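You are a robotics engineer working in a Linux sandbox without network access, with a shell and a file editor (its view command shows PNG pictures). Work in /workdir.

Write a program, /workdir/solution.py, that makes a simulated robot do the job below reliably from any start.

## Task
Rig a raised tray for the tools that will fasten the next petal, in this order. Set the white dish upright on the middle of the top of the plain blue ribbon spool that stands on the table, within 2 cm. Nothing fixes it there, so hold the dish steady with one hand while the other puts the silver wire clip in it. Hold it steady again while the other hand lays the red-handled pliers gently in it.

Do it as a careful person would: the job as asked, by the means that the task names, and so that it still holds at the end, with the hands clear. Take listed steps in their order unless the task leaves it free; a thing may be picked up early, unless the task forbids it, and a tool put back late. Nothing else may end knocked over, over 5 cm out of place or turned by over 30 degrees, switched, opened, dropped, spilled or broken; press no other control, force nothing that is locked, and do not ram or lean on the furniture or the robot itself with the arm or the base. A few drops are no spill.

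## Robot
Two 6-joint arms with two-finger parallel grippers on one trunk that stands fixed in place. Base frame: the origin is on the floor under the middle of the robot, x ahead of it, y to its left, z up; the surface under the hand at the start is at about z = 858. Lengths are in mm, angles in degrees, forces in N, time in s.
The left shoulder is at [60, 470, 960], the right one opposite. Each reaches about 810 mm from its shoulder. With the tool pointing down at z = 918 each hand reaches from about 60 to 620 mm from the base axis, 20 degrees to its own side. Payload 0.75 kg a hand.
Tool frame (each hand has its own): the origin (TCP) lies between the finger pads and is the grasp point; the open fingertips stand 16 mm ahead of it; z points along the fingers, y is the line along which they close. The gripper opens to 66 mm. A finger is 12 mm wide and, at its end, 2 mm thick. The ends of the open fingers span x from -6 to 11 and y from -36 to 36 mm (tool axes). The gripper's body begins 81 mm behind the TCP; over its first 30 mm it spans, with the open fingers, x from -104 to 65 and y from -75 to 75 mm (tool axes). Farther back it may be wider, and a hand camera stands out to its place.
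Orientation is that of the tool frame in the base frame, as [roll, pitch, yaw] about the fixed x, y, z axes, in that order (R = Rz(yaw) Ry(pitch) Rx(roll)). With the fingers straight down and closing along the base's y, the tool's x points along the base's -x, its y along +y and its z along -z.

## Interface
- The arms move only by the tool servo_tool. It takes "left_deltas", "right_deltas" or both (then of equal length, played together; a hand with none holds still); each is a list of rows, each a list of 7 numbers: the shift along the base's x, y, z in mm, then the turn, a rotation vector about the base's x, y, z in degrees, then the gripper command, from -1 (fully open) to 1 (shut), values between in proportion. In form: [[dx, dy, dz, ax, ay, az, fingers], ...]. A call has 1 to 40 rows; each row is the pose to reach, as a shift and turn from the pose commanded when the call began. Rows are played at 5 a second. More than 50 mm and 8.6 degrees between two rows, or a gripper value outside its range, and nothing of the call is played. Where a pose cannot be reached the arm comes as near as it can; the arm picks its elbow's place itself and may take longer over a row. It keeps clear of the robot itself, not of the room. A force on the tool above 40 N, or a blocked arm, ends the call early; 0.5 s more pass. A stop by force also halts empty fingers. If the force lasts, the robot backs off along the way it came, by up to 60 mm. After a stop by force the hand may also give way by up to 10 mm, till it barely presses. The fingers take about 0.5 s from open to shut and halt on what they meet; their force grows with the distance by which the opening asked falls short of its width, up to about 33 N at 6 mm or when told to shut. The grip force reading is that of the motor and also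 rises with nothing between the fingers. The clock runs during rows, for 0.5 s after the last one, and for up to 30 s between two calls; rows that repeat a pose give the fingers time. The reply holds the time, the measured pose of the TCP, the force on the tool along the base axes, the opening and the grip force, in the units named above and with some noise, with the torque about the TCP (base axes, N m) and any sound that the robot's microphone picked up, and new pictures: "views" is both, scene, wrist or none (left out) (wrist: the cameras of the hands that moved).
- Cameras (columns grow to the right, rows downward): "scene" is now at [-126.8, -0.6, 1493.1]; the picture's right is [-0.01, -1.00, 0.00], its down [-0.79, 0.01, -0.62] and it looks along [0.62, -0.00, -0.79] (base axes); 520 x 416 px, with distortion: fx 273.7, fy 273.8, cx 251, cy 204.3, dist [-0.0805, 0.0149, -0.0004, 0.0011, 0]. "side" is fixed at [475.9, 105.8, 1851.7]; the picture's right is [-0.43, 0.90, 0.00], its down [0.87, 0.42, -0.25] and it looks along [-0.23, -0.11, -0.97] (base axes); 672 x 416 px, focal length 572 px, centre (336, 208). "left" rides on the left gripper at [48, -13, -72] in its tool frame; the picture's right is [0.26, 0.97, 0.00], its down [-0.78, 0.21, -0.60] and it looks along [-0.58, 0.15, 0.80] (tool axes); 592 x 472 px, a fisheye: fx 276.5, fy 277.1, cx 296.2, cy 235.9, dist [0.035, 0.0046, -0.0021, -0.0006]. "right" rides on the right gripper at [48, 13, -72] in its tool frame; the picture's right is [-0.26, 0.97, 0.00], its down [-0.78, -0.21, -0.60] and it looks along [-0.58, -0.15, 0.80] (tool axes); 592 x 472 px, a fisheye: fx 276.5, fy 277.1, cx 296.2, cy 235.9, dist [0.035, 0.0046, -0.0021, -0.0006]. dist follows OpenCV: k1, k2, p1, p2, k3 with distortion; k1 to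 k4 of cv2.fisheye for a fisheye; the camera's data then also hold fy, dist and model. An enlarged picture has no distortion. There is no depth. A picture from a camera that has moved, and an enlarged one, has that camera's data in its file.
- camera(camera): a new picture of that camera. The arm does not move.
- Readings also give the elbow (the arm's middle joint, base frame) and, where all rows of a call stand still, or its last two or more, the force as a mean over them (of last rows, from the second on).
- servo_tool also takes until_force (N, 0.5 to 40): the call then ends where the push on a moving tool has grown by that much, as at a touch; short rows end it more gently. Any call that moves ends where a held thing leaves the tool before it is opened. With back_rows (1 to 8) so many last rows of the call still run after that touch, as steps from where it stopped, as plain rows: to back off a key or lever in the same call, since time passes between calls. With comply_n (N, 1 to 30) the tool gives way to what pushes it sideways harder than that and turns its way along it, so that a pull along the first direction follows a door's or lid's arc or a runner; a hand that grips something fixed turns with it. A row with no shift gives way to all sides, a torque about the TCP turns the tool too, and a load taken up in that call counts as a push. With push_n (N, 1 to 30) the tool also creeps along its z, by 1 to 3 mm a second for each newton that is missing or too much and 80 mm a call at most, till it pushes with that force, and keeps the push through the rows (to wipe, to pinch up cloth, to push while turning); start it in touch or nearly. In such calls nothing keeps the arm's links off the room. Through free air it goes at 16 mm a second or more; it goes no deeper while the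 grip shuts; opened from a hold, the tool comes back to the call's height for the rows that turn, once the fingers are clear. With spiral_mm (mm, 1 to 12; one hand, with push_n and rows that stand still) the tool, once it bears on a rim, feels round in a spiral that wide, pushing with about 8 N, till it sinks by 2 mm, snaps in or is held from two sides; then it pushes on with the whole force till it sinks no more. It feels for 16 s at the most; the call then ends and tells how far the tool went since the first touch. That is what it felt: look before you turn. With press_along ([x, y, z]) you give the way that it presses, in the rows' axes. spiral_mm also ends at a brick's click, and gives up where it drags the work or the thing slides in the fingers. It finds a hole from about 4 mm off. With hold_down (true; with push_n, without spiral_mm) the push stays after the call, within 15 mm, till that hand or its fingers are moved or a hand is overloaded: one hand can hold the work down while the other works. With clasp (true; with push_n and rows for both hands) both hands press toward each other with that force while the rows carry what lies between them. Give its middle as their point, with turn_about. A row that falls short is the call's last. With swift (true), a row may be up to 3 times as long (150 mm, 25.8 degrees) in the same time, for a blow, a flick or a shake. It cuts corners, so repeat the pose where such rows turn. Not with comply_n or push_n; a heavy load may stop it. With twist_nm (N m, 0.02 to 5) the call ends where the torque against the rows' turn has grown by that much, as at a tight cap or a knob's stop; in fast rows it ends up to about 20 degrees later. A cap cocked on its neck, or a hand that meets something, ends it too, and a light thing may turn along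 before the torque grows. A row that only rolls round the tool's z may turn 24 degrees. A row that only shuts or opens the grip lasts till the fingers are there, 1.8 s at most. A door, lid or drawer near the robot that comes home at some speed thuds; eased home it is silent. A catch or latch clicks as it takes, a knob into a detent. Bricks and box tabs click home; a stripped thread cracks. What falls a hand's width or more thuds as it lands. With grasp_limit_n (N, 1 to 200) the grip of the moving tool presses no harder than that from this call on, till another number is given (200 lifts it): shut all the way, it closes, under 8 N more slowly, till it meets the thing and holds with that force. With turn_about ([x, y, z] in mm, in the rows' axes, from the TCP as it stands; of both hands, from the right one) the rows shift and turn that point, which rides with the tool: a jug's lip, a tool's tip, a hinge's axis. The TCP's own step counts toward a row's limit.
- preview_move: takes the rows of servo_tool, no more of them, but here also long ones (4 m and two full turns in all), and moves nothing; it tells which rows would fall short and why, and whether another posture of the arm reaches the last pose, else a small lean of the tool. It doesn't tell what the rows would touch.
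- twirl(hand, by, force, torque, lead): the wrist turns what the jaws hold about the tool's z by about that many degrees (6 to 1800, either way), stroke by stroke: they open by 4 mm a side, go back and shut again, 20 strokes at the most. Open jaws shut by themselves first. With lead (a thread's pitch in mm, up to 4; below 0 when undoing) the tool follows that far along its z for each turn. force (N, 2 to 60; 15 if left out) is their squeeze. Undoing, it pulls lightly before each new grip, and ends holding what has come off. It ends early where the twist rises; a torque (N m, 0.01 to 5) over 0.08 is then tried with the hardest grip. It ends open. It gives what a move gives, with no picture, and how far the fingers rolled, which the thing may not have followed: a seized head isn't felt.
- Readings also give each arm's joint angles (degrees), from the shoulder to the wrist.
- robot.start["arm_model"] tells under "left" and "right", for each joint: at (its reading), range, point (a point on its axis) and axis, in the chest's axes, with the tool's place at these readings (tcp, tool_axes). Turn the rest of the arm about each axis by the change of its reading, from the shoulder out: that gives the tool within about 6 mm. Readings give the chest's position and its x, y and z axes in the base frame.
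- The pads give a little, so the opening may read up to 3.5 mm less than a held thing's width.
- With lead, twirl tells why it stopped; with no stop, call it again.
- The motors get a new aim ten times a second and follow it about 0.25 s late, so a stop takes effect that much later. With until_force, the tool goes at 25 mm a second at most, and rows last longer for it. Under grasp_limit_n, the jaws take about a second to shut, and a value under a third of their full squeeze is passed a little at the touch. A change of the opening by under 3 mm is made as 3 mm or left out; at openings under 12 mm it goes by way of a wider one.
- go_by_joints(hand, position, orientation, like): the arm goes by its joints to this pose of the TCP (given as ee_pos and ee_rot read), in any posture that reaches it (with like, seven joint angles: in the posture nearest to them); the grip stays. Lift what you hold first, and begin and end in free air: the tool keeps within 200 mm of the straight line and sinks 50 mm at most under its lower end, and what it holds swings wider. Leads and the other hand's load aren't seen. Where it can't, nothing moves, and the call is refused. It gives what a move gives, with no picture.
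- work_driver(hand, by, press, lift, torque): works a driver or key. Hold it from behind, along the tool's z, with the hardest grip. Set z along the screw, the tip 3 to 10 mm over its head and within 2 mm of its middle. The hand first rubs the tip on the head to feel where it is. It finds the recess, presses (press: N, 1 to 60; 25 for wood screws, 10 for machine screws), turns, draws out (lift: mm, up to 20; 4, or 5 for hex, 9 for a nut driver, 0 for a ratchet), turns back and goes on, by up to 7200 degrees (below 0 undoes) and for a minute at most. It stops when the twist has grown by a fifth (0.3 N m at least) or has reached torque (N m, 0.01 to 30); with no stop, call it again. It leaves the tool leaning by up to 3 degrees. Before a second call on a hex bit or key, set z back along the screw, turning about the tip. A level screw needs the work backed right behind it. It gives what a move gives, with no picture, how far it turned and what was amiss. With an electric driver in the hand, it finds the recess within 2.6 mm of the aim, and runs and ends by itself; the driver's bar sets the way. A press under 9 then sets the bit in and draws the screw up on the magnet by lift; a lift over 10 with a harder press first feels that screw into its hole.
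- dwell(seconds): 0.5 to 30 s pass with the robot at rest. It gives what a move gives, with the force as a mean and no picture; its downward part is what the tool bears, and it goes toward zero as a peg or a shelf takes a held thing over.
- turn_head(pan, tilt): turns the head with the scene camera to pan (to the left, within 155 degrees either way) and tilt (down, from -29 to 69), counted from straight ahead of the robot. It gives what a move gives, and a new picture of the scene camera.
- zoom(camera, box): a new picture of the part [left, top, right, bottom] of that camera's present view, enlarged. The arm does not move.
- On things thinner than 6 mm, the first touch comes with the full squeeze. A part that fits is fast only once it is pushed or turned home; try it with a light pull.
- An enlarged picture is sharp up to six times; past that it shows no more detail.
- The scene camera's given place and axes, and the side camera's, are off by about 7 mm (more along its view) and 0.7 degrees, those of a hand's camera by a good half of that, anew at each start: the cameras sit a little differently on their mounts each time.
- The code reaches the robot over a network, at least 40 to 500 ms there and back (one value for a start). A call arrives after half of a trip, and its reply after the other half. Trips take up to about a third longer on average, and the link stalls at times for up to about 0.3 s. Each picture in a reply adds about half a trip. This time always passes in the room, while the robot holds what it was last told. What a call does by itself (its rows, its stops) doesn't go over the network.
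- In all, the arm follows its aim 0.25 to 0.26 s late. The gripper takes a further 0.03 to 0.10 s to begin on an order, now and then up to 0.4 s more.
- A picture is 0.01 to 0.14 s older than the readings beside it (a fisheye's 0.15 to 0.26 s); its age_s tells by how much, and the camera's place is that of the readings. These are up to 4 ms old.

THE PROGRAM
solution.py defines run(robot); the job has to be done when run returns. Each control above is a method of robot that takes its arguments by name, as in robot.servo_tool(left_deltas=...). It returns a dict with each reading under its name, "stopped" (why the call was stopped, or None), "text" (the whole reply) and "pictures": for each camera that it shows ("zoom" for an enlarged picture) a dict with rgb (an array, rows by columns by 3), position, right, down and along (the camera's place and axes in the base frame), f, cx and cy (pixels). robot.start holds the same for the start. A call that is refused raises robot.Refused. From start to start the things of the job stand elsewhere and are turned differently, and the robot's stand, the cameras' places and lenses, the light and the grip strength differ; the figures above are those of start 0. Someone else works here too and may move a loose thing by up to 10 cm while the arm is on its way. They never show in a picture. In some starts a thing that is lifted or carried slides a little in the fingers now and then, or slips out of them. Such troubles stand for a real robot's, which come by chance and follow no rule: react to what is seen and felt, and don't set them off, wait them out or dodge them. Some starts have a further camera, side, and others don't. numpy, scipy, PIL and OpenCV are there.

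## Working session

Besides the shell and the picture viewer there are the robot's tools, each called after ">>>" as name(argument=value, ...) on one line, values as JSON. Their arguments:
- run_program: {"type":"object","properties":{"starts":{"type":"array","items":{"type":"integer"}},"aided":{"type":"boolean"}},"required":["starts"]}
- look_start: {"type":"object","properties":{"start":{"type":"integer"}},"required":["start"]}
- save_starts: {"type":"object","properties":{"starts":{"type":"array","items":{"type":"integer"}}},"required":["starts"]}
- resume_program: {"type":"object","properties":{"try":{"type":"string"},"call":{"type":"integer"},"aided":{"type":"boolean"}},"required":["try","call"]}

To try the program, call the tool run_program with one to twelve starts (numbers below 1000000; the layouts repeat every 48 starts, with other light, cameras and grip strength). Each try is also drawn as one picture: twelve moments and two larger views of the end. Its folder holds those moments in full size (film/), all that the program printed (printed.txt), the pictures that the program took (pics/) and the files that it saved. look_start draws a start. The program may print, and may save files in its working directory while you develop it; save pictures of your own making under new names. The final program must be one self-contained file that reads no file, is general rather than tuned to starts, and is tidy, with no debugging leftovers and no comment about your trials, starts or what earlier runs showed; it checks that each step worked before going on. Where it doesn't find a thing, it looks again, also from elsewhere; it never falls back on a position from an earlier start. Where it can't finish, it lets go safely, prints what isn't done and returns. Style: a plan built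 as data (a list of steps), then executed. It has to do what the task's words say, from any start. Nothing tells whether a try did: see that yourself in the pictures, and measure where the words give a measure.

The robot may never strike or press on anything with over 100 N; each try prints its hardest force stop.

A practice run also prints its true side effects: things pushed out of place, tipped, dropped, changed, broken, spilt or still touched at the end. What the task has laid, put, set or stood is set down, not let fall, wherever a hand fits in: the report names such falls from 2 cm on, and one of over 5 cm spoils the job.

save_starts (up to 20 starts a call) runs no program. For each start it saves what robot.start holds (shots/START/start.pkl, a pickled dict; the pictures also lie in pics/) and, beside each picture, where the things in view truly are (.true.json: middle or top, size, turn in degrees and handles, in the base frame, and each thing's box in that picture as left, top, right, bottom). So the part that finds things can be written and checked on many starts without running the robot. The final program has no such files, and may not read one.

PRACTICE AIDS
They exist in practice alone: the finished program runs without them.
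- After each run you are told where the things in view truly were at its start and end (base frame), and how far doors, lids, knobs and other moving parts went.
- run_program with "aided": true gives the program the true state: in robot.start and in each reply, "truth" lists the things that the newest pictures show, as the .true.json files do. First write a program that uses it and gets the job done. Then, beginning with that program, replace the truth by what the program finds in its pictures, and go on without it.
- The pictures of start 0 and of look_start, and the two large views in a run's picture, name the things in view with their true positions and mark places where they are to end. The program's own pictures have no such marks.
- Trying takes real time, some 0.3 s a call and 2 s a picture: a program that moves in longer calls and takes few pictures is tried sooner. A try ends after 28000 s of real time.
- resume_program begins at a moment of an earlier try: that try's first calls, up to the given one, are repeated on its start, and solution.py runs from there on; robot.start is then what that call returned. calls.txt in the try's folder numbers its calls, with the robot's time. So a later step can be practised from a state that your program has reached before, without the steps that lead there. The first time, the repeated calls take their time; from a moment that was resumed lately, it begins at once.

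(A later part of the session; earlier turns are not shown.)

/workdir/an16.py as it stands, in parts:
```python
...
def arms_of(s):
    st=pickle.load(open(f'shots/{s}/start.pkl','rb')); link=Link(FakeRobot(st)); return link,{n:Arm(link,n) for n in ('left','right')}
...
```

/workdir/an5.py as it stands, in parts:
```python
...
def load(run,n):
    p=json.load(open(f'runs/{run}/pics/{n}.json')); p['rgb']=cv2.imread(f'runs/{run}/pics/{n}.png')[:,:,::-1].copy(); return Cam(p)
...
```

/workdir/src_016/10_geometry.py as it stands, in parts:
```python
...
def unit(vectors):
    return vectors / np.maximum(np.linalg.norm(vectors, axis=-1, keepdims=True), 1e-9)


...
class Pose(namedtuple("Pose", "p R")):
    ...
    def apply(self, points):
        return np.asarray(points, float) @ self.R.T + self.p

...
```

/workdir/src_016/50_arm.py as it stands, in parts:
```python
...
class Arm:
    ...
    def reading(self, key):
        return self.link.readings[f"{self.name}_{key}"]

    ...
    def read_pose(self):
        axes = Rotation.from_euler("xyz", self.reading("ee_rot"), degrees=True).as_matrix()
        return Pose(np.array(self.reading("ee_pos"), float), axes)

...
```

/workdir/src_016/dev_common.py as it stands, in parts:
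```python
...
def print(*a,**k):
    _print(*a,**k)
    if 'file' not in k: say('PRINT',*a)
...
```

```bash
cd /workdir && cat src/30_round.py src/40_tools.py
```

```text
# ----------------------------------------------------------------------------
# Finding the spool and the dish: both have their origin in the middle of the foot
# ----------------------------------------------------------------------------
def circle_centres(plane, radius, count):
    """The likeliest middles of circles of about this radius in a map."""
    grey = cv2.GaussianBlur(brightness(plane.rgb), (0, 0), 1.0)
    gx, gy = np.gradient(grey)
    gain = plane.seen / (gx * gx + gy * gy + 0.012 ** 2)
    steps = np.arange(-int(1.2 * radius / plane.cell), int(1.2 * radius / plane.cell) + 1) * plane.cell
    x, y = np.meshgrid(steps, steps, indexing="ij")
    r = np.hypot(x, y) + 1e-6
    scores = []
    for scale in (0.94, 0.97, 1.0, 1.03, 1.06):
        ring = np.exp(-0.5 * ((r - radius * scale) / plane.cell) ** 2)
        ring /= ring.sum() * r * r
        scores.append(sum(cv2.filter2D(a * gain, -1, b * ring, borderType=cv2.BORDER_CONSTANT)
                          for a, b in ((gx * gx - gy * gy, x * x - y * y), (2 * gx * gy, 2 * x * y))))
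    score = np.max(scores, 0)
    return [plane.points[ij] for ij in plane.peaks(score, count, 14.0) if score[ij] > 0.2]


def ring_outline(radius, height, normals):
    """Points of a level circle, their outward directions, and their tangents."""
    return np.stack([normals * radius + UP * height, normals, np.cross(UP, normals)], 1)


def spool_outline(eye):
    """Edges of the spool as seen from `eye` (in its own frame)."""
    normals = heading(np.arange(0.0, 360.0, 4.0))
    facing = (normals @ eye - SPOOL_RADIUS) / np.linalg.norm(eye)
    return np.concatenate([ring_outline(SPOOL_RADIUS, 0.0, normals[facing > 0.03]),
                           ring_outline(SPOOL_RADIUS, SPOOL_HEIGHT - SPOOL_FLANGE, normals[facing > 0.03]),
                           ring_outline(SPOOL_RADIUS, SPOOL_HEIGHT, normals[facing < 0.0]),
                           ring_outline(SPOOL_BORE, SPOOL_HEIGHT, normals[::3]) * [[1], [-1], [1]]])


def dish_outline(eye):
    """The rim, and the belly of the wall where it shows beyond that."""
    normals = heading(np.arange(0.0, 360.0, 3.0))
    rim, belly = ((radius - normals @ eye) / (eye[2] - height)
                  for radius, height in ((DISH_RADIUS, DISH_HEIGHT), (BELLY_RADIUS, BELLY_HEIGHT)))
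    return np.concatenate([ring_outline(DISH_RADIUS, DISH_HEIGHT, normals),
                           ring_outline(BELLY_RADIUS, BELLY_HEIGHT, normals[belly > rim + 0.02])])


def dish_hull(dish):
    ring = heading(np.arange(0.0, 360.0, 15.0))
    return dish.apply(np.vstack([ring * (radius + 1.5) + UP * height for radius, height in (
        (DISH_RADIUS, DISH_HEIGHT), (BELLY_RADIUS, BELLY_HEIGHT), (0.7 * DISH_RADIUS, 0.0))]))


def outline_normals(view, pose, edges):
    """The outward directions of an outline in the picture."""
    at, out, along = (view.project(pose.apply(edges[:, 0] + step)) for step in (0.0, edges[:, 1], edges[:, 2]))
    normals = unit((along - at)[:, ::-1] * [1, -1])
    return normals * np.sign(np.sum(normals * (out - at), 1))[:, None]


def fit_outline(view, pose, outline, tilt_slack=4.0, searches=(7.0, 4.0, 2.5, 1.3, 1.3)):
    """Move `pose` till its outline lies on edges of the picture. Returns it and the share that does."""
    slack = np.array([30.0, 30.0, 30.0, tilt_slack, tilt_slack, 0.0])
    grey = cv2.GaussianBlur(view.rgb.mean(-1), (0, 0), 0.7)
    pixel = view.pixel_size(pose.p)
    change = np.zeros(6)
    for search in searches:
        now = pose.nudged(change)
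        edges = outline(now.inverse().apply(view.pose.p))
        if len(edges) < 12:
            return pose, 0.0
        points = edges[:, 0]
        at, normals = view.project(now.apply(points)), outline_normals(view, now, edges)
        reach = max(search / pixel, 2.0)
        steps = np.arange(-reach - 1.0, reach + 1.25, 0.25)
        profile, seen = view.read(at[:, None] + steps[:, None] * normals[:, None], grey)
        drop = (profile[:, :-8] - profile[:, 8:]) / (profile.max(1, keepdims=True) + 12.0)
        strength = np.maximum(drop, -0.5 * drop)
        best = np.argmax(strength * np.exp(-0.5 * (steps[4:-4] / reach) ** 2), 1)
        weight = np.clip(strength[np.arange(len(best)), best] / 0.04 - 0.3, 0.0, 1.0) * seen.all(1)
        found = at + steps[4:-4][best][:, None] * normals
        spread = max(0.15 * reach, 0.4)

        def misses(x):
            return np.sum((view.project(pose.nudged(x * slack).apply(points)) - found) * normals, 1)

        def residuals(x):
            miss = misses(x) / spread
            return np.r_[weight * np.sign(miss) * np.sqrt(np.log1p(miss * miss)), 0.5 * x]

        x = least_squares(residuals, change / np.maximum(slack, 1e-9), max_nfev=15).x
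        change = x * slack
    hit = (np.abs(misses(x)) < max(0.5 / pixel, 0.7)) & (weight > 0.3)
    return pose.nudged(change), float(hit.sum() / max(seen.all(1).sum(), 0.65 * len(hit)))


def edge_field(view):
    """Thin edges, weak and strong alike, as vectors at twice the angle of their normals."""
    down, right = np.gradient(cv2.GaussianBlur(np.log(view.rgb + 25.0), (0, 0), 1.0), axis=(0, 1))
    field = np.dstack([np.mean(right * right - down * down, -1), np.mean(2.0 * right * down, -1)])
    slope = np.sqrt(np.linalg.norm(field, axis=-1))
    ridge = (slope > 1.08 * cv2.GaussianBlur(slope, (0, 0), 1.5)) & (view.free > 0)
    return field * (ridge / (slope ** 2 + 0.008 ** 2))[..., None]


def seek_outline(view, expected, outline, reach, tilt_slack):
    """Poses about `reach` mm around the expected one at which an outline follows edges, with the share that does."""
    edges = outline(expected.inverse().apply(view.pose.p))[::2]
    if len(edges) < 8:
        return []
    points = expected.apply(edges[:, 0])
    middle = upright(points.mean(0))
    normals = outline_normals(view, expected, edges)
    doubled = np.c_[normals[:, 0] ** 2 - normals[:, 1] ** 2, 2.0 * normals[:, 0] * normals[:, 1]]
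    slack = np.array([reach, reach, reach, tilt_slack, tilt_slack, 1e-6])
    field, pixel, chance = edge_field(view), view.pixel_size(middle.p), np.random.default_rng(0)

    def rate(changes, image):
        flat = changes.reshape(-1, 1, 6)
        moved = points + flat[..., :3] + np.cross(np.radians(flat[..., 3:]), points - middle.p)
        scores = np.mean(np.sum(view.read(view.project(moved), image)[0] * doubled, -1), -1)
        return scores.reshape(changes.shape[:-1]) * np.exp(-0.02 * np.sum((changes / slack) ** 2, -1))

    changes = chance.normal(size=(100, 60, 6)) * slack
    for blur, kept in ((2.2, 100), (1.4, 40), (0.8, 16), (0.4, 8)):
        image = cv2.GaussianBlur(field, (0, 0), max(blur / pixel, 0.7))
        for _ in range(4):
            scores = rate(changes, image)
            best = changes[np.arange(len(scores)), scores.argmax(1)][np.argsort(-scores.max(1))[:kept]]
            steps = chance.normal(size=(len(best), 1200 // len(best), 6)) * np.minimum(blur, slack / 2)
            changes = best[:, None] + steps * np.linspace(0.0, 1.0, steps.shape[1])[:, None]
    distinct = [change for i, change in enumerate(best) if np.all(np.abs(best[:i] - change).max(1) > 2.0)]
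    return [fit_outline(view, middle.nudged(change) @ middle.inverse() @ expected, outline, tilt_slack, (1.5, 1.0))
            for change in distinct[:3]]


def colours_on(view, pose, points):
    colours, seen = view.read(view.project(pose.apply(points))[None])
    return colours[seen]


def shows_ribbon(view, pose):
    facing = azimuth(pose.inverse().apply(view.pose.p)) + np.arange(-45.0, 46.0, 9.0)
    wall = np.concatenate([heading(facing) * (SPOOL_RADIUS - 2.0) + UP * z for z in (16.0, 26.0, 36.0)])
    colours = colours_on(view, pose, wall)
    return len(colours) > 6 and blueness(colours).mean() > 0.2


def shows_china(view, pose):
    """Whether the inside of a dish here would look white."""
    normals = heading(np.arange(0.0, 360.0, 10.0))
    colours = colours_on(view, pose, np.concatenate([normals * r + UP * DISH_HEIGHT for r in (30.0, 45.0)]))
    if len(colours) < 20:
        return False
    light = np.percentile(colours, 70, 0)
    return light.mean() > 70.0 and np.ptp(light) < 0.3 * light.max()


def find_round(views, frame, half, radius, height, outline, looks_right):
    """The best-fitting round thing whose foot stands on the plane of `frame`, or None."""
    lift = frame.R[:, 2] * height
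    best, best_share = None, 0.5
    for middle in circle_centres(Map(views, frame.shifted(lift), half, 1.5), radius, 4):
        guess = Pose(middle - lift, frame.R)
        view = most_central(views, middle)
        if looks_right(view, guess):
            pose, share = fit_outline(view, guess, outline)
            if share > best_share and abs((pose.p - guess.p) @ frame.R[:, 2]) < 28.0:
                best, best_share = pose, share
    return best


def find_bare_spool(views, frame, half):
    return find_round(views, frame, half, SPOOL_RADIUS, SPOOL_HEIGHT, spool_outline, shows_ribbon)


def find_dish(views, frame, half):
    return find_round(views, frame, half, DISH_RADIUS, DISH_HEIGHT, dish_outline, shows_china)


def follow(view, expected, reach, tilt_slack, outline, least):
    """A round thing about `reach` mm from where it is expected, with at least this share of its outline, or None."""
    fits = [(pose, share) for pose, share in seek_outline(view, expected, outline, reach, tilt_slack)
            if share > least and np.linalg.norm(pose.p - expected.p) < 3.5 * reach
            and np.linalg.norm(expected.way_to(pose)[3:]) < 3.0 * tilt_slack]
    return max(fits, key=lambda fit: fit[1])[0] if fits else None


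def follow_dish(view, expected, reach, tilt_slack, least=0.55):
    return follow(view, expected, reach, tilt_slack, dish_outline, least)


def follow_spool_under(view, dish, expected, reach):
    view = view.without([dish_hull(dish)])
    spool = follow(view, expected, reach, 1.0, spool_outline, 0.25)
    return spool if spool is not None and shows_ribbon(view, spool) else None


# ----------------------------------------------------------------------------
# Finding the clip and the pliers: origin at the hinge, x toward the jaws
# ----------------------------------------------------------------------------
CLIP_HALF_HEIGHT, PLIERS_HALF_HEIGHT, PLIERS_NOSE, HANDLE_RADIUS = 5.5, 6.5, 36.0, 5.3
WIRE_LINE = np.array([(-29, 7.2), (0, 3.9), (0, 0), (0, 3.9), (25.5, 4.5), (31.5, 0)], float)
HANDLE_LINE = np.array([(-10, 15.5), (-10, 9), (-19, 10.3), (-29, 13.5), (-39, 19.5), (-49, 26.5),
                        (-58, 29.5), (-68, 30.3), (-78, 31)], float)


def rod_cover(line, radius, x, y, softness):
    """How far points of a tool's plane are covered by a rod along this line or its mirror image, from 0 to 1."""
    points = np.stack([x, np.abs(y)], -1)[..., None, :] - line[:-1]
    runs = np.diff(line, axis=0)
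    share = np.clip(np.sum(points * runs, -1) / np.sum(runs * runs, -1), 0.0, 1.0)
    distance = np.linalg.norm(points - share[..., None] * runs, axis=-1).min(-1)
    return 0.5 + 0.5 * np.tanh((radius - distance) / softness)


wire_cover = partial(rod_cover, WIRE_LINE, 2.2)
handle_cover = partial(rod_cover, HANDLE_LINE, HANDLE_RADIUS)


def matches(plane, image, cover, reach, softness, count):
    """The poses, with their scores, at which a shape covers most of a map's image and has least of it around."""
    steps = np.arange(-int(reach / plane.cell), int(reach / plane.cell) + 1) * plane.cell
    x, y = np.meshgrid(steps, steps, indexing="ij")
    best, best_yaw = np.full(image.shape, -np.inf), np.zeros(image.shape)
    for yaw in np.arange(0.0, 360.0, 6.0):
        c, s, _ = heading(yaw)
        inside, near = (cover(c * x + s * y, c * y - s * x, blur) for blur in (softness, 6.0 * softness))
        around = np.maximum(near - inside - 0.05, 0.0)
        score = cv2.filter2D(image, -1, inside / inside.sum() - around / around.sum(), borderType=cv2.BORDER_CONSTANT)
        best_yaw[score > best] = yaw
        best = np.maximum(best, score)
    return [(Pose(plane.points[ij], plane.frame.R @ turn(UP * best_yaw[ij])), float(best[ij]))
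            for ij in plane.peaks(best, count, reach / 2)]


def fit_pliers(view, pose, slack):
    """Move the pliers till their handles cover the picture's red.

    `slack` is how far the pose may be off in its six degrees of freedom. Returns the pose and the match.
    """
    lines = np.c_[HANDLE_LINE, np.zeros(len(HANDLE_LINE))] * np.array([[[1.0, 1.0, 1.0]], [[1.0, -1.0, 1.0]]])

    def distances(values, pixels):
        """How far, in mm, these pixels lie outside the handles."""
        points = pose.nudged(values * slack).apply(lines)
        ends, sizes = view.project(points), view.pixel_size(points)
        runs, offsets = np.diff(ends, axis=1), pixels[:, None, None] - ends[:, :-1]
        share = np.clip(np.sum(offsets * runs, -1) / (np.sum(runs * runs, -1) + 1e-9), 0.0, 1.0)
        apart = np.linalg.norm(offsets - share[..., None] * runs, axis=-1) * (sizes[:, :-1] + share * np.diff(sizes))
        return apart.min((1, 2)) - HANDLE_RADIUS

    red, pixel = redness(view.rgb), view.pixel_size(pose.apply([-40.0, 0.0, 0.0]))
    change = np.zeros(6)
    for softness, spacing in ((5.0, 3.0), (2.5, 2.0), (1.0, 1.2)):
        step = max(round(spacing / pixel), 1)
        pixels = np.argwhere(view.free[::step, ::step])[:, ::-1] * step
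        ends = view.project(pose.nudged(change * slack).apply(lines.reshape(-1, 3)))
        pixels = pixels[np.all((pixels > ends.min(0) - 25.0 / pixel) & (pixels < ends.max(0) + 25.0 / pixel), 1)]
        pixels = pixels[distances(change, pixels) < 3.0 + 2.0 * softness]
        found = cv2.GaussianBlur(red, (0, 0), max(0.8 * softness / pixel, 0.5))[pixels[:, 1], pixels[:, 0]]

        def cover(values):
            return 0.5 - 0.5 * np.tanh(distances(values, pixels) / softness)

        change = least_squares(lambda values: np.r_[(cover(values) - found) * step * pixel / 2.0, 0.3 * values],
                               change, max_nfev=12).x
    match = found @ cover(change) / (np.linalg.norm(found) * np.linalg.norm(cover(change)) + 1e-9)
    return pose.nudged(change * slack), float(match)


def find_pliers(views, frame, half):
    """The pliers lying on the plane of `frame`, or None."""
    plane = Map(views, frame.shifted(frame.R[:, 2] * PLIERS_HALF_HEIGHT), half, 2.5)
    [(guess, score)] = matches(plane, redness(plane.rgb) * plane.seen, handle_cover, 100.0, 2.0, 1)
    if score < 0.15:
        return None
    view = most_central(views, guess.apply([-30.0, 0.0, 0.0]))
    pose, match = fit_pliers(view, guess, [8.0, 8.0, 10.0 if view.model == "fisheye" else 0.0, 0.0, 0.0, 8.0])
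    return pose if match > 0.85 else None


def wire_map(plane):
    """How much each cell stands out from its surroundings as thin colourless wire does, from 0 to 1."""
    size = int(11.0 / plane.cell) | 1
    ground = cv2.medianBlur(np.clip(plane.rgb, 0, 255).astype(np.uint8), size).astype(np.float32)
    difference = np.abs(plane.rgb - ground).mean(-1) / (ground.mean(-1) + 25.0)
    coloured = cv2.dilate(np.maximum(redness(plane.rgb), blueness(plane.rgb)), np.ones((size, size), np.uint8))
    return np.clip(difference / 0.25 - 0.15, 0.0, 1.0) * plane.seen * (coloured < 0.6)


def clip_likeness(plane, wire, pose):
    """By how much each quarter of a clip at this pose, as far as it is seen, stands out from the ground beside it."""
    x, y, _ = np.moveaxis(pose.inverse().apply(plane.points), -1, 0)
    near = (np.abs(x) < 50.0) & (np.abs(y) < 22.0) & plane.seen
    x, y, wire = x[near], y[near], wire[near]
    inside = wire_cover(x, y, 1.0)
    quarters = [inside * (end * x > 6.0) * (side * y > 0.0) for end, side in product((-1, 1), repeat=2)]
    seen = [np.average(wire, weights=part) for part in quarters if part.sum() * plane.cell ** 2 > 30.0]
    beside = (np.abs(x) > 37.0) | (np.abs(y) > 13.0)
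    return min(seen) - 2.0 * wire[beside].mean() if len(seen) > 2 and beside.any() else 0.0


def find_clip(views, frame, half):
    """The clip lying on the plane of `frame`, or None."""
    plane = Map(views, frame.shifted(frame.R[:, 2] * CLIP_HALF_HEIGHT), half, 1.0)
    wire = wire_map(plane)
    rated = [(score + clip_likeness(plane, wire, pose), pose) for pose, score in matches(plane, wire, wire_cover, 44.0, 1.2, 6)]
    merit, pose = max(rated, key=lambda pair: pair[0])
    return pose if merit > 0.42 else None


def shows_clip_in(view, dish):
    """Whether there is wire on the dish's white floor."""
    plane = Map([view], dish.shifted(UP * (DISH_FLOOR + CLIP_HALF_HEIGHT)), 60.0, 0.7)
    inside = np.linalg.norm(plane.points - plane.frame.p, axis=-1) < 30.0
    return float(np.sum(wire_map(plane) * inside)) * plane.cell ** 2 > 40.0


def shows_pliers_in(view, dish):
    """Whether the pliers' handles begin well inside the dish's rim."""
    plane = Map([view], dish.shifted(UP * DISH_HEIGHT), 60.0, 1.0)
    inside = np.linalg.norm(plane.points - plane.frame.p, axis=-1) < 44.0
    return float(np.sum(redness(plane.rgb) * inside)) * plane.cell ** 2 > 250.0
```

```bash
cd /workdir && cat src/dev_common.py; cat build.sh; cat rep.py; cat t5.py; cat an17.py; cp -r src src_016
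```

```text
# ---- development instrumentation ----
import pickle, time, traceback
np.set_printoptions(linewidth=200,suppress=True,precision=1)
_out=open('dev.txt','w'); _L=[None]; _N=[0]; LOG=[]; CALLS=[]; ZOOMS=[]; _T={}
def say(*a):
    print('%3d %5.0f'%(_N[0],_L[0].readings.get('time_s',0) if _L[0] else 0),*a,file=_out); _out.flush()
NAMES={'sprinkle dish':'dish','spare plain ribbon spool':'spool','wire clip':'clip','needle nose pliers':'pliers'}
def fmt(x):
    if isinstance(x,Move): return 'None' if x.arm is None else f'Move({x.merit:.1f} {x.arm.name} z={x.grip.R[:,2].round(2).tolist()} f{int(x.grip.R[0,0]>0)} goal={fmt(x.goal)} {x.pinch and [float(v) for v in x.pinch]})'
    if isinstance(x,Pose): return f'<{x.p} y{x.yaw:.0f} t{x.tilt:.1f}>'
    if isinstance(x,Arm): return x.name
    if isinstance(x,Tool): return x.name
    if isinstance(x,tuple): return '('+', '.join(fmt(v) for v in x)+')'
    if isinstance(x,(float,np.floating)): return f'{x:.2f}'
    if isinstance(x,(View,list)) or callable(x): return '.'
    return str(x)
_call=Link.call
def call(self,control,**k):
    _L[0]=self; _N[0]+=1
    r=_call(self,control,**k)
    if control=='servo_tool': CALLS.append((_N[0],k,{a:b for a,b in r.items() if a not in ('pictures','truth','text')},dict(_T)))
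    if r.get('stopped'): say('STOPPED',r['stopped'],[r.get(k) for k in ('left_ft_force','right_ft_force')])
    for t in r.get('truth') or []:
        n=NAMES.get(t['name'])
        if n:
            v=(tuple(t['centre']),t['yaw'],t['tilt'])
            if _T.get(n)!=v: _T[n]=v; say('      TRUE',n,*v)
    if 'sound' in r.get('text','').lower() or 'thud' in r.get('text','').lower(): say('SOUND',[l for l in r['text'].split('\n') if 'sound' in l.lower() or 'thud' in l.lower()])
    if _F[0] is not None and control=='servo_tool': a=_F[0]; _F[1].append((a.pose.p.copy(),a.reading('ft_force')[2]))
    return r
Link.call=call
_F=[None,[]]
_feel=Arm.touch_down
def feel(self,limit,**k):
    _F[0]=self; _F[1]=[(self.pose.p.copy(),self.reading('ft_force')[2])]
    try: r=_feel(self,limit,**k)
    finally:
        _F[0]=None; p0=_F[1][0][0]
        say('    feel',self.name,'lim %.1f'%limit,'drift',(self.pose.p-p0)[:2],' '.join('%.1f/%.0f'%(p0[2]-p[2],f) for p,f in _F[1]))
    say('    ->',r); return r
Arm.touch_down=feel
_move=Arm.move
def move(self,goal,stride=25.):
    d=self.pose.way_to(goal); _move(self,goal,stride); e=goal.way_to(self.pose)
    say('    move',self.name,'by %.0f/%.0f'%(np.linalg.norm(d[:3]),np.linalg.norm(d[3:])),'to',goal.p,'err',e[:3],'%.1f'%np.linalg.norm(e[3:]),'ease %.0f'%self.ease(goal),'w',self.opening)
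Arm.move=move
_corr=Arm.correct
def corr(self,seen,true,swing=0.):
    _corr(self,seen,true,swing); say('    correct',self.name,'seen-true',seen.p-true.p,'tilt %.1f'%seen.tilt,'now',self.true_shift,turn_vector(self.true_turn))
Arm.correct=corr
_look=Arm.look
def look(self):
    v=_look(self); LOG.append((_N[0],self.name,tuple(v.pose),np.packbits(v.free>0),tuple(self.pose),self.opening)); say('    look',self.name,fmt(self.pose),'w',self.opening); return v
Arm.look=look
def _wrap(owner,name,enter=False,args=False):
    f=getattr(owner,name) if not isinstance(owner,dict) else owner[name]
    def g(*a,**k):
        if enter: say('>',name,*[fmt(x) for x in a[1:]],*[fmt(x) for x in k.values()])
        t=time.time(); r=f(*a,**k)
        if not enter or r is not None: say('   ',name,*([fmt(x) for x in a[1:]] if args else []),'=',fmt(r),'(%.1fs)'%(time.time()-t) if time.time()-t>2 else '')
        return r
    if isinstance(owner,dict): owner[name]=g
    else: setattr(owner,name,g)
    return f,g
_sub={}
for n in 'finger_offset follow_dish find_bare_spool find_dish follow_spool_under fit_pliers find_clip shows_clip_in shows_pliers_in plan_dish plan_slide'.split(): f,g=_wrap(globals(),n); _sub[f]=g
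_fo=fit_outline
def fit_outline(*a,**k):
    r=_fo(*a,**k); say('      outline',fmt(r)); return r
_bm=matches
def matches(plane,image,cover,*a):
    r=_bm(plane,image,cover,*a); say('      match',*[fmt(x)+('/%.2f'%clip_likeness(plane,image,x[0]) if cover is wire_cover else '') for x in r[:3]]); return r
_cu=Room.close_up
def close_up(self,*a):
    v=_cu(self,*a); ZOOMS.append((_N[0],tuple(v.pose),np.packbits(v.free>0),dict(_T))); return v
Room.close_up=close_up
_st=Job.sight_tool
def sight_tool(self,arm,tool):
    _st(self,arm,tool); say('    sight',fmt(self.lying),'shift',arm.true_shift,'miss',(self.lying.inverse()@arm.pose).way_to(self.move.grip))
Job.sight_tool=sight_tool
_shut=Arm.shut
def shut(self):
    p=self.pose; _shut(self); say('    shut',self.name,self.opening,'moved',p.way_to(self.pose)[:3],'force',self.reading('ft_force'))
Arm.shut=shut
_dih=Job.dish_in_hand
def dih(self,arm,view):
    _dih(self,arm,view); p=self.move.pinch; fr=upright([0,0,0],p.toward); rel=fr.inverse()@self.move.grip@arm.load.pose@fr
    say('    inhand',[float(v) for v in p],'centre',rel.apply([0,0,33])-[0,0,33],'tilt',turn_between(UP,rel.R[:,2])[:2])
Job.dish_in_hand=dih
for n in ('direct','detour'): _wrap(ToolPlanner,n)
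for n in 'gauge_hands centre_dish gauge_at_dish take_dish set_dish hold_dish release_dish choose_way take_tool lay_tool put_down let_go_safely pinch_dish'.split(): f,g=_wrap(Job,n,True); _sub[f]=g
_sv=Room.survey
def survey(self):
    say('> survey'); _sv(self); say('  spool',fmt(self.spool),'dish',fmt(self.dish),'off %.1f'%level_distance(self.spool.p,self.dish.p),'head',self.head_shift)
Room.survey=survey
for st in PLAN:
    st.steps[:]=[partial(_sub[s.func],**s.keywords) if isinstance(s,partial) else _sub.get(s,s) for s in st.steps]
_print=print
def print(*a,**k):
    _print(*a,**k)
    if 'file' not in k: say('PRINT',*a)
_run=run
def run(robot):
    try: _run(robot)
    except Exception: say(traceback.format_exc()); _print(traceback.format_exc()[-300:])
    finally: pickle.dump(dict(looks=LOG,calls=CALLS,zooms=ZOOMS),open('log.pkl','wb'))
#!/bin/bash
cd /workdir
if [ "$1" = final ]; then cat src/[1-9]*.py > solution.py; else cat src/[1-9]*.py src/dev_common.py $1 > solution.py; fi
python3 -c "compile(open('solution.py').read(),'s','exec')" && wc -l solution.py
"""Compact report of run folders."""
import sys,re,glob,numpy as np
def rep(f):
    T={}; out=[]; last=None; t=0; ev=[]
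    for l in open(f+'/dev.txt'):
        m=re.match(r' *(\d+) +(\d+) (.*)',l)
        if not m: out.append(l.rstrip()[:150]); continue
        n,t,x=int(m[1]),int(m[2]),m[3].strip()
        m=re.match(r'TRUE (\w+) \((.*)\) (\S+) (\S+)',x)
        if m: T[m[1]]=(np.array(eval(m[2])),float(m[3]),float(m[4])); continue
        if x.startswith('spool <'):
            off=re.search(r'off (\S+)',x)[1]
            tr=(T['dish'][0]-T['spool'][0])[:2] if 'dish' in T and 'spool' in T else ''
            ev.append(f'[{n}: off {off}'+(f' true {np.hypot(*tr):.0f}' if len(tr) else '')+']')
        elif x.startswith('> ') and x.split()[1] in ('take_dish','centre_dish','take_tool','put_down'): ev.append(x[2:].split('<')[0].strip())
        elif x.startswith('shut'): ev.append('w'+x.split()[2])
        elif x.startswith('-> False'): ev.append(f'NOTOUCH@{n}')
        elif x.startswith(('PRINT','STOPPED','SOUND')): ev.append(f'\n   {n} {x[:110]}\n  ')
        elif '= None' in x and x.startswith('follow'): ev.append(f'{x.split()[0]}:None@{n}')
    print(f[5:],t,'s',' '.join(ev).rstrip()); 
    for o in out: print('  !',o)
for a in sys.argv[1:]:
    for f in sorted(glob.glob(f'runs/{a}*')): rep(f)
from dev import *
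class FR:
    def __init__(s,d): s.start=d
def layout(s):
    d=pickle.load(open(f'shots/{s}/start.pkl','rb')); T={}
    for f in glob.glob(f'shots/{s}/pics/*.true.json'):
        for t in json.load(open(f))['things']: T[t['name']]=t
    L=Link(FR(d)); 
    sp=upright(T['spare plain ribbon spool']['centre'][:2]+[858]); di=upright(T['sprinkle dish']['centre'][:2]+[858])
    cl=upright(T['wire clip']['centre'],T['wire clip']['yaw'])
    pl=upright(T['pliers handle']['pivot'],T['needle nose pliers']['yaw']+11)
    l,r=Arm(L,'left'),Arm(L,'right'); l.other,r.other=r,l
    return l,r,sp,di,cl,pl
def desc(c,tool,dish):
    if c.arm is None: return 'NONE'
    P=c.goal@c.grip; z=c.grip.R[:,2]; H=dish@dish_grip(c.pinch); hb=c.arm.other.balls(H,4)
    return f'{c.merit:5.1f} {c.arm.name[0]} pk({np.degrees(np.arcsin(-z[0])):3.0f},{np.degrees(np.arcsin(-z[1])):3.0f},f{int(c.grip.R[0,0]>0)}) y{c.goal.yaw:4.0f} e{c.arm.ease(P):3.0f} h{c.pinch[0]:3.0f},{c.pinch[1]:d},{c.pinch[2]:3.0f} e{c.arm.other.ease(H):3.0f} g{gap_between(c.arm.balls(P,tool.release),hb):3.0f},{gap_between(place_balls(c.goal,tool.balls),hb):3.0f}'
if __name__=='__main__':
  for s in map(int,sys.argv[1:]):
    left,right,sp,di,cl,pl=layout(s); arms=(left,right)
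    t0=time.time(); m=plan_dish(arms,di,sp)
    dish=sp.shifted(UP*68); o=f'{s:2d} {m.merit:4.1f} {m.arm.name[0]} {m.pinch[0]:3.0f},{m.pinch[1]:d},{m.pinch[2]:3.0f} {m.goal.yaw:4.0f}'
    for tool,ly in ((CLIP,cl),(PLIERS,pl)):
        pn=ToolPlanner(arms,tool,sp,dish); c=pn.direct(ly); o+=' | '+desc(c,tool,dish)
        if c.merit<-6:
            spots=[p for p in product(np.arange(300,441,45),np.arange(-300,330,45)) if level_distance(p,sp.p)>150]
            d=pn.detour(ly,spots)
            if d.arm: o+=f'\n      detour {d.merit:.1f} {d.arm.name} to {d.goal.p[:2]} {wrap(d.goal.yaw-ly.yaw):.0f} -> '+desc(pn.direct(d.goal),tool,dish)
    print(o,'%.0fs'%(time.time()-t0),flush=True)
from an16 import *
for f in sorted(glob.glob('runs/01[456]*')):
    s=int(f.split('start')[1]); link,A=arms_of(s); o=''
    C=pickle.load(open(f+'/log.pkl','rb'))['calls']
    for name,a in A.items():
        prev=None; D=[]
        for n,k,r,T in C:
            link.readings.update(r); el=a.reading('joint angles')[3]
            w=a.read_pose.apply(a.wrist); e=np.array(a.reading('elbow')); u=unit(w-a.shoulder); h=np.linalg.norm(np.cross(e-a.shoulder,u))
            margin=a.upper_arm+a.forearm-3-np.linalg.norm(w-a.shoulder)
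            if prev and name+'_deltas' in k and 'push_n' not in k: D.append((n,el-prev[0],el,h,np.dot(a.reading('ft_force'),u),bool(r.get('stopped')),prev[1],prev[2],margin))
            prev=(el,h,margin)
        D=np.array(D,float); b=D[(D[:,1]>1)&(D[:,3]<170)&(D[:,5]==0)]; x=D[(D[:,1]<-1)&(D[:,3]<170)&(D[:,5]==0)]
        bend=D[(D[:,1]>1)&(D[:,5]==0)]
        o+=f' | {name[0]} bend %s ext %s minmargin(bend ok) %.0f'%(np.round(np.percentile(b[:,3]*b[:,4]/1e3,[50,100]),1) if len(b) else '-',np.round(np.percentile(x[:,3]*x[:,4]/1e3,[50,0]),1) if len(x) else '-',bend[:,7].min())
        if D[:,5].any(): o+=' stops at margin/h '+str(D[D[:,5]>0][:,[7,6]].round().tolist())
    print(f[5:],o)
print(a.upper_arm,a.forearm,a.wrist)
```

```bash
cd /workdir && cat an16.py | head -30; cat > an18.py <<'EOF'
from an16 import *
rows=[]
for f in sorted(glob.glob('runs/01[1-9]*')):
    s=int(f.split('start')[1])
    try: link,A=arms_of(s); C=pickle.load(open(f+'/log.pkl','rb'))['calls']
    except Exception as e: continue
    for name,a in A.items():
        prev=None
        for c in C:
            n,k,r=c[:3]
            link.readings.update(r); el=a.reading('joint angles')[3]
            w=a.read_pose.apply(a.wrist); e=np.array(a.reading('elbow')); u=unit(w-a.shoulder); h=np.linalg.norm(np.cross(e-a.shoulder,u))
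            margin=a.upper_arm+a.forearm-3-np.linalg.norm(w-a.shoulder)
            if prev and name+'_deltas' in k and 'push_n' not in k: rows.append((s,n,el-prev[0],margin,h,np.dot(a.reading('ft_force'),u),np.linalg.norm(a.reading('ft_force')),bool(r.get('stopped')),prev[1]))
            prev=(el,margin)
D=np.array(rows,float)
for lo,hi in ((-5,0),(0,5),(5,10),(10,15),(15,20),(20,25),(25,30),(30,40),(40,60),(60,100),(100,300)):
    m=(D[:,3]>=lo)&(D[:,3]<hi)
    b=m&(D[:,2]>0.3); x=m&(D[:,2]<-0.3)
    print(lo,hi,'bend',b.sum(),np.sort(D[b,6])[::-1][:8].round(),'| ext',x.sum(),np.sort(D[x,6])[::-1][:8].round())
print('starts of bending moves')
m=(D[:,2]>0.3)&(D[:,8]<25)
for r in D[m][np.argsort(D[m,8])]: print(r.round(1))
EOF
python3 an18.py
```

```text
from dev import *
np.set_printoptions(linewidth=200,suppress=True,precision=2)
class FakeRobot:
    def __init__(s,st): s.start=st
def arms_of(s):
    st=pickle.load(open(f'shots/{s}/start.pkl','rb')); link=Link(FakeRobot(st)); return link,{n:Arm(link,n) for n in ('left','right')}
def series(folder,s,name):
    link,A=arms_of(s); a=A[name]; cmd=a.read_pose; out=[]
    for n,k,r,T in pickle.load(open(folder+'/log.pkl','rb'))['calls']:
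        link.readings.update(r)
        rows=k.get(name+'_deltas')
        if rows:
            if 'push_n' in k or r.get('stopped'): break
            cmd=cmd.nudged(np.array(rows[-1][:6]))
        q=a.joints; J=a.forward(q)[1]
        qc=a.joints_at(cmd,q)
        tau=-(J[:3].T*180/np.pi/1000)@np.array(a.reading('ft_force'))-J[3:].T@np.array(a.reading('ft_torque'))
        out.append((n,bool(rows),qc-q,tau,q,cmd))
    return out
if __name__=='__main__':
  for f,s in (('runs/014_start22',22),('runs/014_start0',0),('runs/013_start22',22)):
    for name in ('left','right'):
        o=series(f,s,name); L=np.array([x[2] for x in o]); T=np.array([x[3] for x in o])
        print(f,name,len(o))
        for j in range(6):
            c=np.polyfit(L[:,j],T[:,j],1); print('  j',j,'K %.2f off %.2f res(deg) %.2f  lag sd %.2f tau sd %.2f'%(c[0],c[1],np.std(np.polyval(c,L[:,j])-T[:,j])/abs(c[0]),L[:,j].std(),T[:,j].std()))
-5 0 bend 0 [] | ext 15 [31. 30. 24. 21. 16. 13. 12. 12.]
0 5 bend 0 [] | ext 33 [36. 35. 35. 33. 33. 33. 33. 33.]
5 10 bend 8 [40. 30. 26. 15. 14.  7.  4.  3.] | ext 36 [37. 35. 35. 34. 34. 34. 34. 33.]
10 15 bend 21 [39. 39. 38. 38. 36. 35. 34. 34.] | ext 27 [36. 36. 36. 35. 35. 35. 34. 34.]
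15 20 bend 29 [37. 37. 37. 36. 36. 36. 35. 35.] | ext 29 [35. 35. 34. 34. 34. 33. 32. 32.]
20 25 bend 21 [36. 35. 35. 35. 34. 33. 33. 33.] | ext 24 [33. 33. 33. 33. 33. 31. 31. 31.]
25 30 bend 23 [35. 34. 34. 33. 33. 32. 32. 32.] | ext 18 [32. 32. 32. 31. 30. 29. 29. 28.]
30 40 bend 39 [33. 32. 32. 32. 32. 31. 30. 30.] | ext 28 [31. 29. 29. 29. 29. 28. 28. 27.]
40 60 bend 59 [32. 30. 30. 30. 30. 29. 29. 28.] | ext 73 [28. 28. 28. 28. 28. 28. 28. 28.]
60 100 bend 76 [27. 27. 27. 27. 26. 26. 25. 25.] | ext 103 [24. 23. 23. 22. 22. 22. 22. 22.]
100 300 bend 454 [23. 21. 21. 21. 21. 21. 21. 21.] | ext 277 [20. 20. 20. 20. 19. 19. 19. 19.]
starts of bending moves
[ 43.  206.   25.8  15.1  73.6  36.8  37.3   0.   -3.2]
[ 15.   52.  120.3 306.3 264.4  10.   12.5   0.   -3. ]
[ 29.  102.  116.3 284.9 257.5  11.   13.3   0.   -3. ]
[ 43.  159.   19.4   8.7  59.9 -14.4  15.1   0.   -3. ]
[ 16.  145.   27.4  16.9  77.7  33.8  34.3   0.   -2.7]
[ 21.  136.   13.    8.5  58.5  -3.9   3.9   1.   -1.1]
[ 29.  153.  101.9 259.1 249.3  11.3  13.7   0.   -1.1]
[ 22.  117.   15.4  10.4  62.1  38.3  39.    0.   -1.1]
[ 29.  115.  105.4 280.3 256.6  10.2  13.1   0.   -0.4]
[ 21.   53.   81.1 183.  218.9  15.7  17.2   0.   -0.2]
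[ 21.  200.    8.9   5.9  52.4  14.1  14.3   0.   -0.1]
[40.  89.  14.9 14.  70.5 24.9 25.   0.   0.6]
[ 29.  167.   97.1 256.  248.7  11.4  14.    0.    0.8]
[ 29.   53.   46.   77.3 150.6  -6.    7.2   0.    1.1]
[  4.  107.   40.9  63.2 137.4  21.2  22.1   0.    1.3]
[ 40.  173.   12.8  13.3  70.5  36.7  37.5   0.    1.5]
[ 23.   59.   73.6 170.  211.6  14.7  16.1   0.    2.1]
[ 29.  236.   39.3  64.5 138.6  22.6  23.5   0.    2.3]
[ 43.  132.   11.4  14.   71.4  37.   37.9   0.    3. ]
[ 40.  170.   15.7  20.8  83.9  32.2  33.1   0.    3.1]
[ 46.  106.   24.1  34.1 104.5   7.9   8.3   0.    3.2]
[ 43.  226.   80.5 203.2 227.3  -6.    8.8   0.    3.3]
[ 46.  133.    7.8  11.2  64.9  38.1  38.7   0.    3.5]
[ 40.  144.    9.4  12.6  70.   -8.9   8.9   0.    3.5]
[ 43.  243.   80.  203.  227.6  -6.1   9.2   0.    3.8]
[ 34.   53.   53.6 110.4 176.   20.1  21.2   0.    4.3]
[ 43.  260.   79.2 202.6 227.2  -7.6   9.6   0.    4.3]
[  0.  493.   40.1  72.6 146.2  20.5  21.6   0.    4.4]
[ 43.  328.   78.4 201.2 226.6  -7.    9.2   0.    4.6]
[46.  82.   4.   8.5 59.5 39.6 40.3  0.   4.8]
[ 43.  240.    9.9  15.5  74.5 -24.   24.2   0.    4.8]
[ 34.   99.   53.  110.6 177.1  20.   21.2   0.    4.8]
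[  0.  152.   61.2 138.  194.4  17.4  18.5   0.    4.8]
[ 43.  277.   77.7 198.3 225.7  -4.7   7.4   0.    4.8]
[ 34.  175.    7.7  12.1  67.5  30.1  30.6   0.    4.8]
[ 43.  294.   78.3 201.5 227.5  -7.7   9.6   0.    5. ]
[ 21.  254.    4.9  10.1  62.5 -31.5  31.7   1.    5. ]
[ 43.  193.   76.9 197.9 225.1  -5.3   8.2   0.    5.2]
[  0.  103.   83.7 223.8 236.3  13.4  15.1   0.    5.3]
[ 21.  202.    2.3   8.2  58.8 -29.7  29.7   1.    5.9]
[23.  87.   4.3 10.4 64.7 33.4 34.1  0.   6. ]
[ 43.   51.    4.4  10.8  63.7 -29.7  30.    0.    6.1]
[15.  81.   5.1 11.1 65.  14.8 15.7  0.   6.3]
[  0.  456.   37.9  72.3 145.7  22.1  22.9   0.    6.3]
[ 34.  122.   50.4 109.1 175.2  20.4  21.4   0.    6.4]
[ 43.  311.   75.9 197.6 225.5  -6.7   9.6   0.    6.5]
[ 34.  151.    4.2  11.   64.3   8.1   9.7   0.    6.7]
[21.  81.   6.9 14.3 72.6 12.6 13.2  0.   6.9]
[ 43.  190.    8.3  16.7  76.2 -32.6  32.7   0.    7. ]
[ 34.   76.   50.4 110.2 175.7  20.2  21.4   0.    7.1]
[ 29.  200.    4.   11.5  66.4  34.3  35.    0.    7.2]
[ 43.  102.   44.9  94.3 163.9  19.8  21.2   0.    7.2]
[43.  75.   1.8  8.9 59.6 -2.1  3.4  0.   7.3]
[  4.  134.    5.6  13.9  70.9  35.5  36.4   0.    7.4]
[ 43.  223.    6.9  15.5  74.2 -25.4  25.6   0.    7.5]
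[ 43.  308.    7.1  16.   75.5   8.3   9.1   0.    7.8]
[ 43.  291.    6.   14.6  73.4 -33.5  33.6   0.    8.1]
[ 21.  203.    1.2   9.6  61.6 -25.9  25.9   1.    8.2]
[ 43.  325.    6.   15.5  74.  -23.5  23.7   0.    8.2]
[ 43.  257.    6.   15.3  73.2 -34.4  34.6   0.    8.3]
[ 34.  193.   11.   22.4  86.3  32.7  33.3   0.    8.3]
[46.  84.   6.4 16.3 75.1 36.8 37.4  0.   8.5]
[ 43.  274.    5.7  15.4  74.1 -18.8  19.1   0.    8.6]
[ 21.  141.    3.9  12.9  68.5 -33.2  33.4   1.    8.7]
[ 43.  161.    1.2   9.9  63.3   2.2   7.3   0.    8.7]
[ 43.  209.   73.6 198.6 225.   -8.3   9.4   0.    8.8]
[43.  77.   7.1 16.2 76.1 36.3 37.   0.   8.9]
[ 21.  208.    2.3  11.6  66.3 -29.6  29.7   1.    9.3]
[ 43.   87.   74.5 204.5 227.7   9.   11.1   0.    9.4]
[ 21.  210.    0.7  10.4  63.5 -33.7  33.8   1.    9.6]
[ 22.  124.   74.7 205.7 228.5   9.3  11.1   0.    9.7]
[ 43.  162.   70.7 192.6 222.7  -7.2   9.3   0.    9.9]
[29.  80.   5.9 17.1 77.5 35.6 36.3  0.  10. ]
[ 16.  114.   78.8 223.3 236.5  11.2  13.6   0.   10. ]
[ 21.  255.   60.1 151.5 202.2   1.4   1.9   1.   10.1]
[ 46.  142.   74.1 205.8 228.7  13.9  15.    0.   10.1]
[ 22.  119.    3.5  14.5  71.9   5.3   7.    0.   10.4]
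[23.  89.   6.6 18.7 80.7 32.6 33.4  0.  10.4]
[ 21.  211.   76.1 214.4 232.6  11.9  13.7   0.   10.4]
[43.  52.  11.6 26.5 92.5 28.7 29.7  0.  10.8]
[ 21.  247.   36.8  82.5 155.5  20.7  21.7   0.   10.9]
[ 34.  153.    5.5  17.6  78.7  35.3  35.7   0.   11. ]
[15.  83.   3.6 15.9 74.8 34.  34.6  0.  11.1]
[ 46.  135.    4.8  16.8  76.9  32.2  32.7   0.   11.2]
[ 43.  173.   42.3  98.4 166.9  21.2  22.4   0.   11.4]
[ 46.   45.   73.7 209.8 230.4  11.4  13.1   0.   11.4]
[ 29.  201.   74.  210.  230.8   7.6   9.7   0.   11.5]
[ 34.  161.   75.9 217.6 234.2   7.5   9.6   0.   11.6]
[ 16.  138.    3.3  15.9  74.8  33.1  33.9   0.   11.8]
[40.   9.   3.5 16.1 75.9 33.2 34.   0.  11.8]
[ 23.   96.   71.5 202.3 227.5   8.6  10.2   0.   11.9]
[ 21.  123.   12.7  30.9  99.6  31.4  32.1   0.   12.1]
[ 34.  176.   12.8  31.  100.3  23.8  24.5   0.   12.1]
[ 15.   89.   77.7 227.7 237.7   9.4  11.    0.   12.2]
[ 21.  186.   11.8  29.6  98.3  26.9  27.6   0.   12.5]
[  0.  187.   75.9 220.6 234.9   8.2  10.7   0.   12.5]
[ 46.   91.   71.2 202.4 227.3  10.5  12.4   0.   12.6]
[ 40.  145.    2.3  15.6  74.8  13.4  13.5   0.   12.6]
[22.  78.   2.6 16.  75.1 31.9 32.2  0.  12.8]
[ 21.  142.    1.4  14.3  72.2  -4.8   7.9   0.   12.9]
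[ 40.  175.    8.4  25.6  91.9  33.3  34.3   0.   13.3]
[ 22.  132.   76.8 227.5 237.8  10.9  13.    0.   13.5]
[ 46.   53.   57.9 155.9 204.7  15.9  16.8   0.   13.7]
[ 40.   86.   11.1  30.   99.1 -10.1  10.3   0.   13.7]
[46.  34.   3.6 18.4 79.5 35.2 35.9  0.  13.8]
[  4.  136.    3.8  19.1  80.8  34.4  35.    0.   13.9]
[40.  92.   9.1 27.  94.2 33.9 34.6  0.  14. ]
[ 29.   72.   13.4  34.7 105.2  27.8  28.6   0.   14. ]
[ 43.  134.    5.   21.3  84.4  34.7  35.5   0.   14. ]
[ 21.  168.   37.3  91.2 162.2  20.1  21.4   0.   14.2]
[ 21.  143.   70.7 206.8 229.2  12.3  14.2   0.   14.3]
[21.  83.   2.8 18.5 79.7 28.9 29.2  0.  14.3]
[ 16.   50.   64.1 181.  217.4  15.6  17.2   0.   14.4]
[  0.  180.    5.2  21.3  85.   33.   33.7   0.   14.4]
[ 22.  120.    4.4  20.3  82.5  25.9  26.3   0.   14.5]
[  4.  143.   72.8 215.7 233.5  10.7  12.1   0.   14.8]
[ 23.  111.   40.  100.6 169.4  -1.8   4.6   0.   14.9]
[ 21.  105.    1.2  16.9  76.1   9.6  12.    0.   15.1]
[ 34.  207.    9.5  29.5  97.9  32.8  33.4   0.   15.2]
[22.  15.   5.2 23.  87.2 22.8 23.8  0.  15.2]
[ 16.  129.   17.3  44.8 118.   27.   27.8   0.   15.5]
[ 21.  238.   26.5  65.7 139.9  20.7  22.4   0.   15.6]
[ 40.  146.    2.4  19.2  81.3   5.3   7.    0.   15.6]
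[15.  84.   5.4 23.2 88.6 32.2 32.8  0.  15.9]
[22.  80.   6.3 25.3 90.8 31.2 31.9  0.  16. ]
[ 40.  120.    7.8  28.4  96.1  31.8  32.5   0.   16.1]
[ 29.  192.    2.6  19.7  82.1  27.5  29.    0.   16.1]
[ 40.   11.   72.2 218.1 234.2   9.4  11.7   0.   16.1]
[ 43.  140.   62.6 179.1 216.6  13.7  16.    0.   16.1]
[43.  79.   2.  19.5 81.6 34.1 34.9  0.  16.2]
[46.  85.   3.6 21.1 84.8 11.5 11.9  0.  16.3]
[ 46.  136.    3.5  21.9  85.5  21.1  21.2   0.   16.8]
[ 16.  146.   66.6 197.4 225.1  11.1  13.3   0.   16.9]
[ 34.  218.   71.5 217.  233.5   9.5  11.1   0.   16.9]
[ 21.  106.   33.3  85.1 157.5  12.6  14.5   0.   16.9]
[29.  82.   3.1 21.5 85.3 34.8 35.4  0.  17.1]
[ 21.   90.   69.9 211.8 230.7  12.3  14.1   0.   17.2]
[16.  32.   2.6 21.1 84.4 32.6 33.4  0.  17.5]
[ 34.  154.    3.7  23.1  87.9  34.3  35.    0.   17.6]
[ 21.  269.   34.8  91.9 162.7  20.   21.1   0.   17.9]
[ 15.  127.    0.5  18.6  79.9  -4.1   4.8   0.   18. ]
[ 29.   88.   70.5 216.7 233.7   3.8   6.6   0.   18.2]
[46.  38.   1.4 20.4 83.4  8.7  8.7  0.  18.2]
[ 16.    2.   70.2 215.6 232.8  10.7  12.2   0.   18.2]
[21.  84.   3.3 23.4 88.3 27.1 27.4  0.  18.5]
[ 15.  128.    3.   22.7  87.7  31.5  32.4   0.   18.6]
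[  0.  484.   30.7  82.5 154.9  18.3  19.4   0.   18.7]
[23.  90.   5.  26.4 93.6 25.9 26.9  0.  18.7]
[  4.  137.    3.4  24.1  89.5  31.5  32.4   0.   19.1]
[21.  15.   2.9 23.2 88.5 18.6 19.4  0.  19.2]
[ 40.  148.    0.6  20.   83.    8.7   9.    0.   19.2]
[ 40.  183.   67.8 210.9 230.9  10.1  12.    0.   19.4]
[ 22.  124.    3.7  24.9  90.3  34.4  35.2   0.   19.4]
[43.  80.   4.3 26.2 92.6 32.9 33.8  0.  19.5]
[  0.  129.    1.7  22.   86.3  27.7  28.2   0.   19.5]
[ 22.  127.    4.1  25.9  92.3  14.5  15.7   0.   19.7]
[ 34.  142.    7.5  31.7 101.1  31.2  31.8   0.   19.7]
[ 15.   92.   68.5 213.2 232.   10.8  12.2   0.   19.8]
[ 40.  149.    1.2  21.6  85.9 -15.5  15.8   0.   20. ]
[ 15.   72.    9.8  36.3 107.4  30.8  31.7   0.   20. ]
[  0.  183.    3.4  25.2  90.9  -4.1   7.2   0.   20.2]
[ 22.  100.   28.6  79.  152.4  20.4  21.7   0.   20.3]
[ 21.  156.   72.6 232.1 240.   11.2  12.7   0.   20.4]
[ 21.  207.   69.1 218.1 234.1  10.3  12.3   0.   20.5]
[  0.  447.   29.4  82.2 155.1  21.3  22.1   0.   20.6]
[22.  32.   1.  22.4 86.3 27.8 28.2  0.  20.7]
[16.  34.   5.5 29.9 99.  31.2 32.1  0.  21.1]
[ 15.  136.   69.5 222.1 235.1  10.1  11.7   0.   21.2]
[ 34.  165.   67.  211.1 231.5  10.   11.4   0.   21.2]
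[ 43.  135.    4.7  28.6  95.9  32.9  33.5   0.   21.3]
[ 22.   86.   69.5 222.1 235.4   8.6  11.1   0.   21.4]
[ 29.   83.    6.1  31.3 100.7  31.6  32.3   0.   21.5]
[ 40.  151.    2.1  25.2  91.2   4.    5.6   0.   21.6]
[ 29.   91.   68.  217.6 233.7   9.9  11.9   0.   21.9]
[  0.  131.    4.5  29.2  97.2  30.   30.6   0.   22. ]
[ 22.   17.   66.  209.1 230.1   7.   10.3   0.   22. ]
[ 34.  195.    2.1  25.8  91.4  30.8  31.5   0.   22.4]
[22.  34.   3.4 28.  94.7  7.8  8.3  0.  22.4]
[ 16.   90.   10.2  40.2 111.8  28.8  29.5   0.   22.5]
[ 22.   17.   65.9 210.3 230.8  10.4  12.1   0.   22.7]
[ 15.  130.    2.8  27.8  95.   31.   31.8   0.   22.7]
[ 22.   17.   67.8 218.8 234.    8.1  10.    0.   23. ]
[ 21.   17.   67.4 218.5 233.8   8.6  10.9   0.   23.2]
[ 40.  129.   68.  222.5 235.1  10.4  12.3   0.   23.6]
[ 22.   75.    5.1  32.5 101.9  28.4  28.9   0.   24.2]
[ 34.  214.   66.7 218.7 234.6   9.9  11.4   0.   24.5]
[16.  15.   3.3 30.  98.8 31.6 32.2  0.  24.5]
[ 21.   33.    1.1  26.4  93.  -22.8  23.    0.   24.8]
[ 46.  121.   13.1  49.1 123.1  22.3  23.6   0.   24.8]
```

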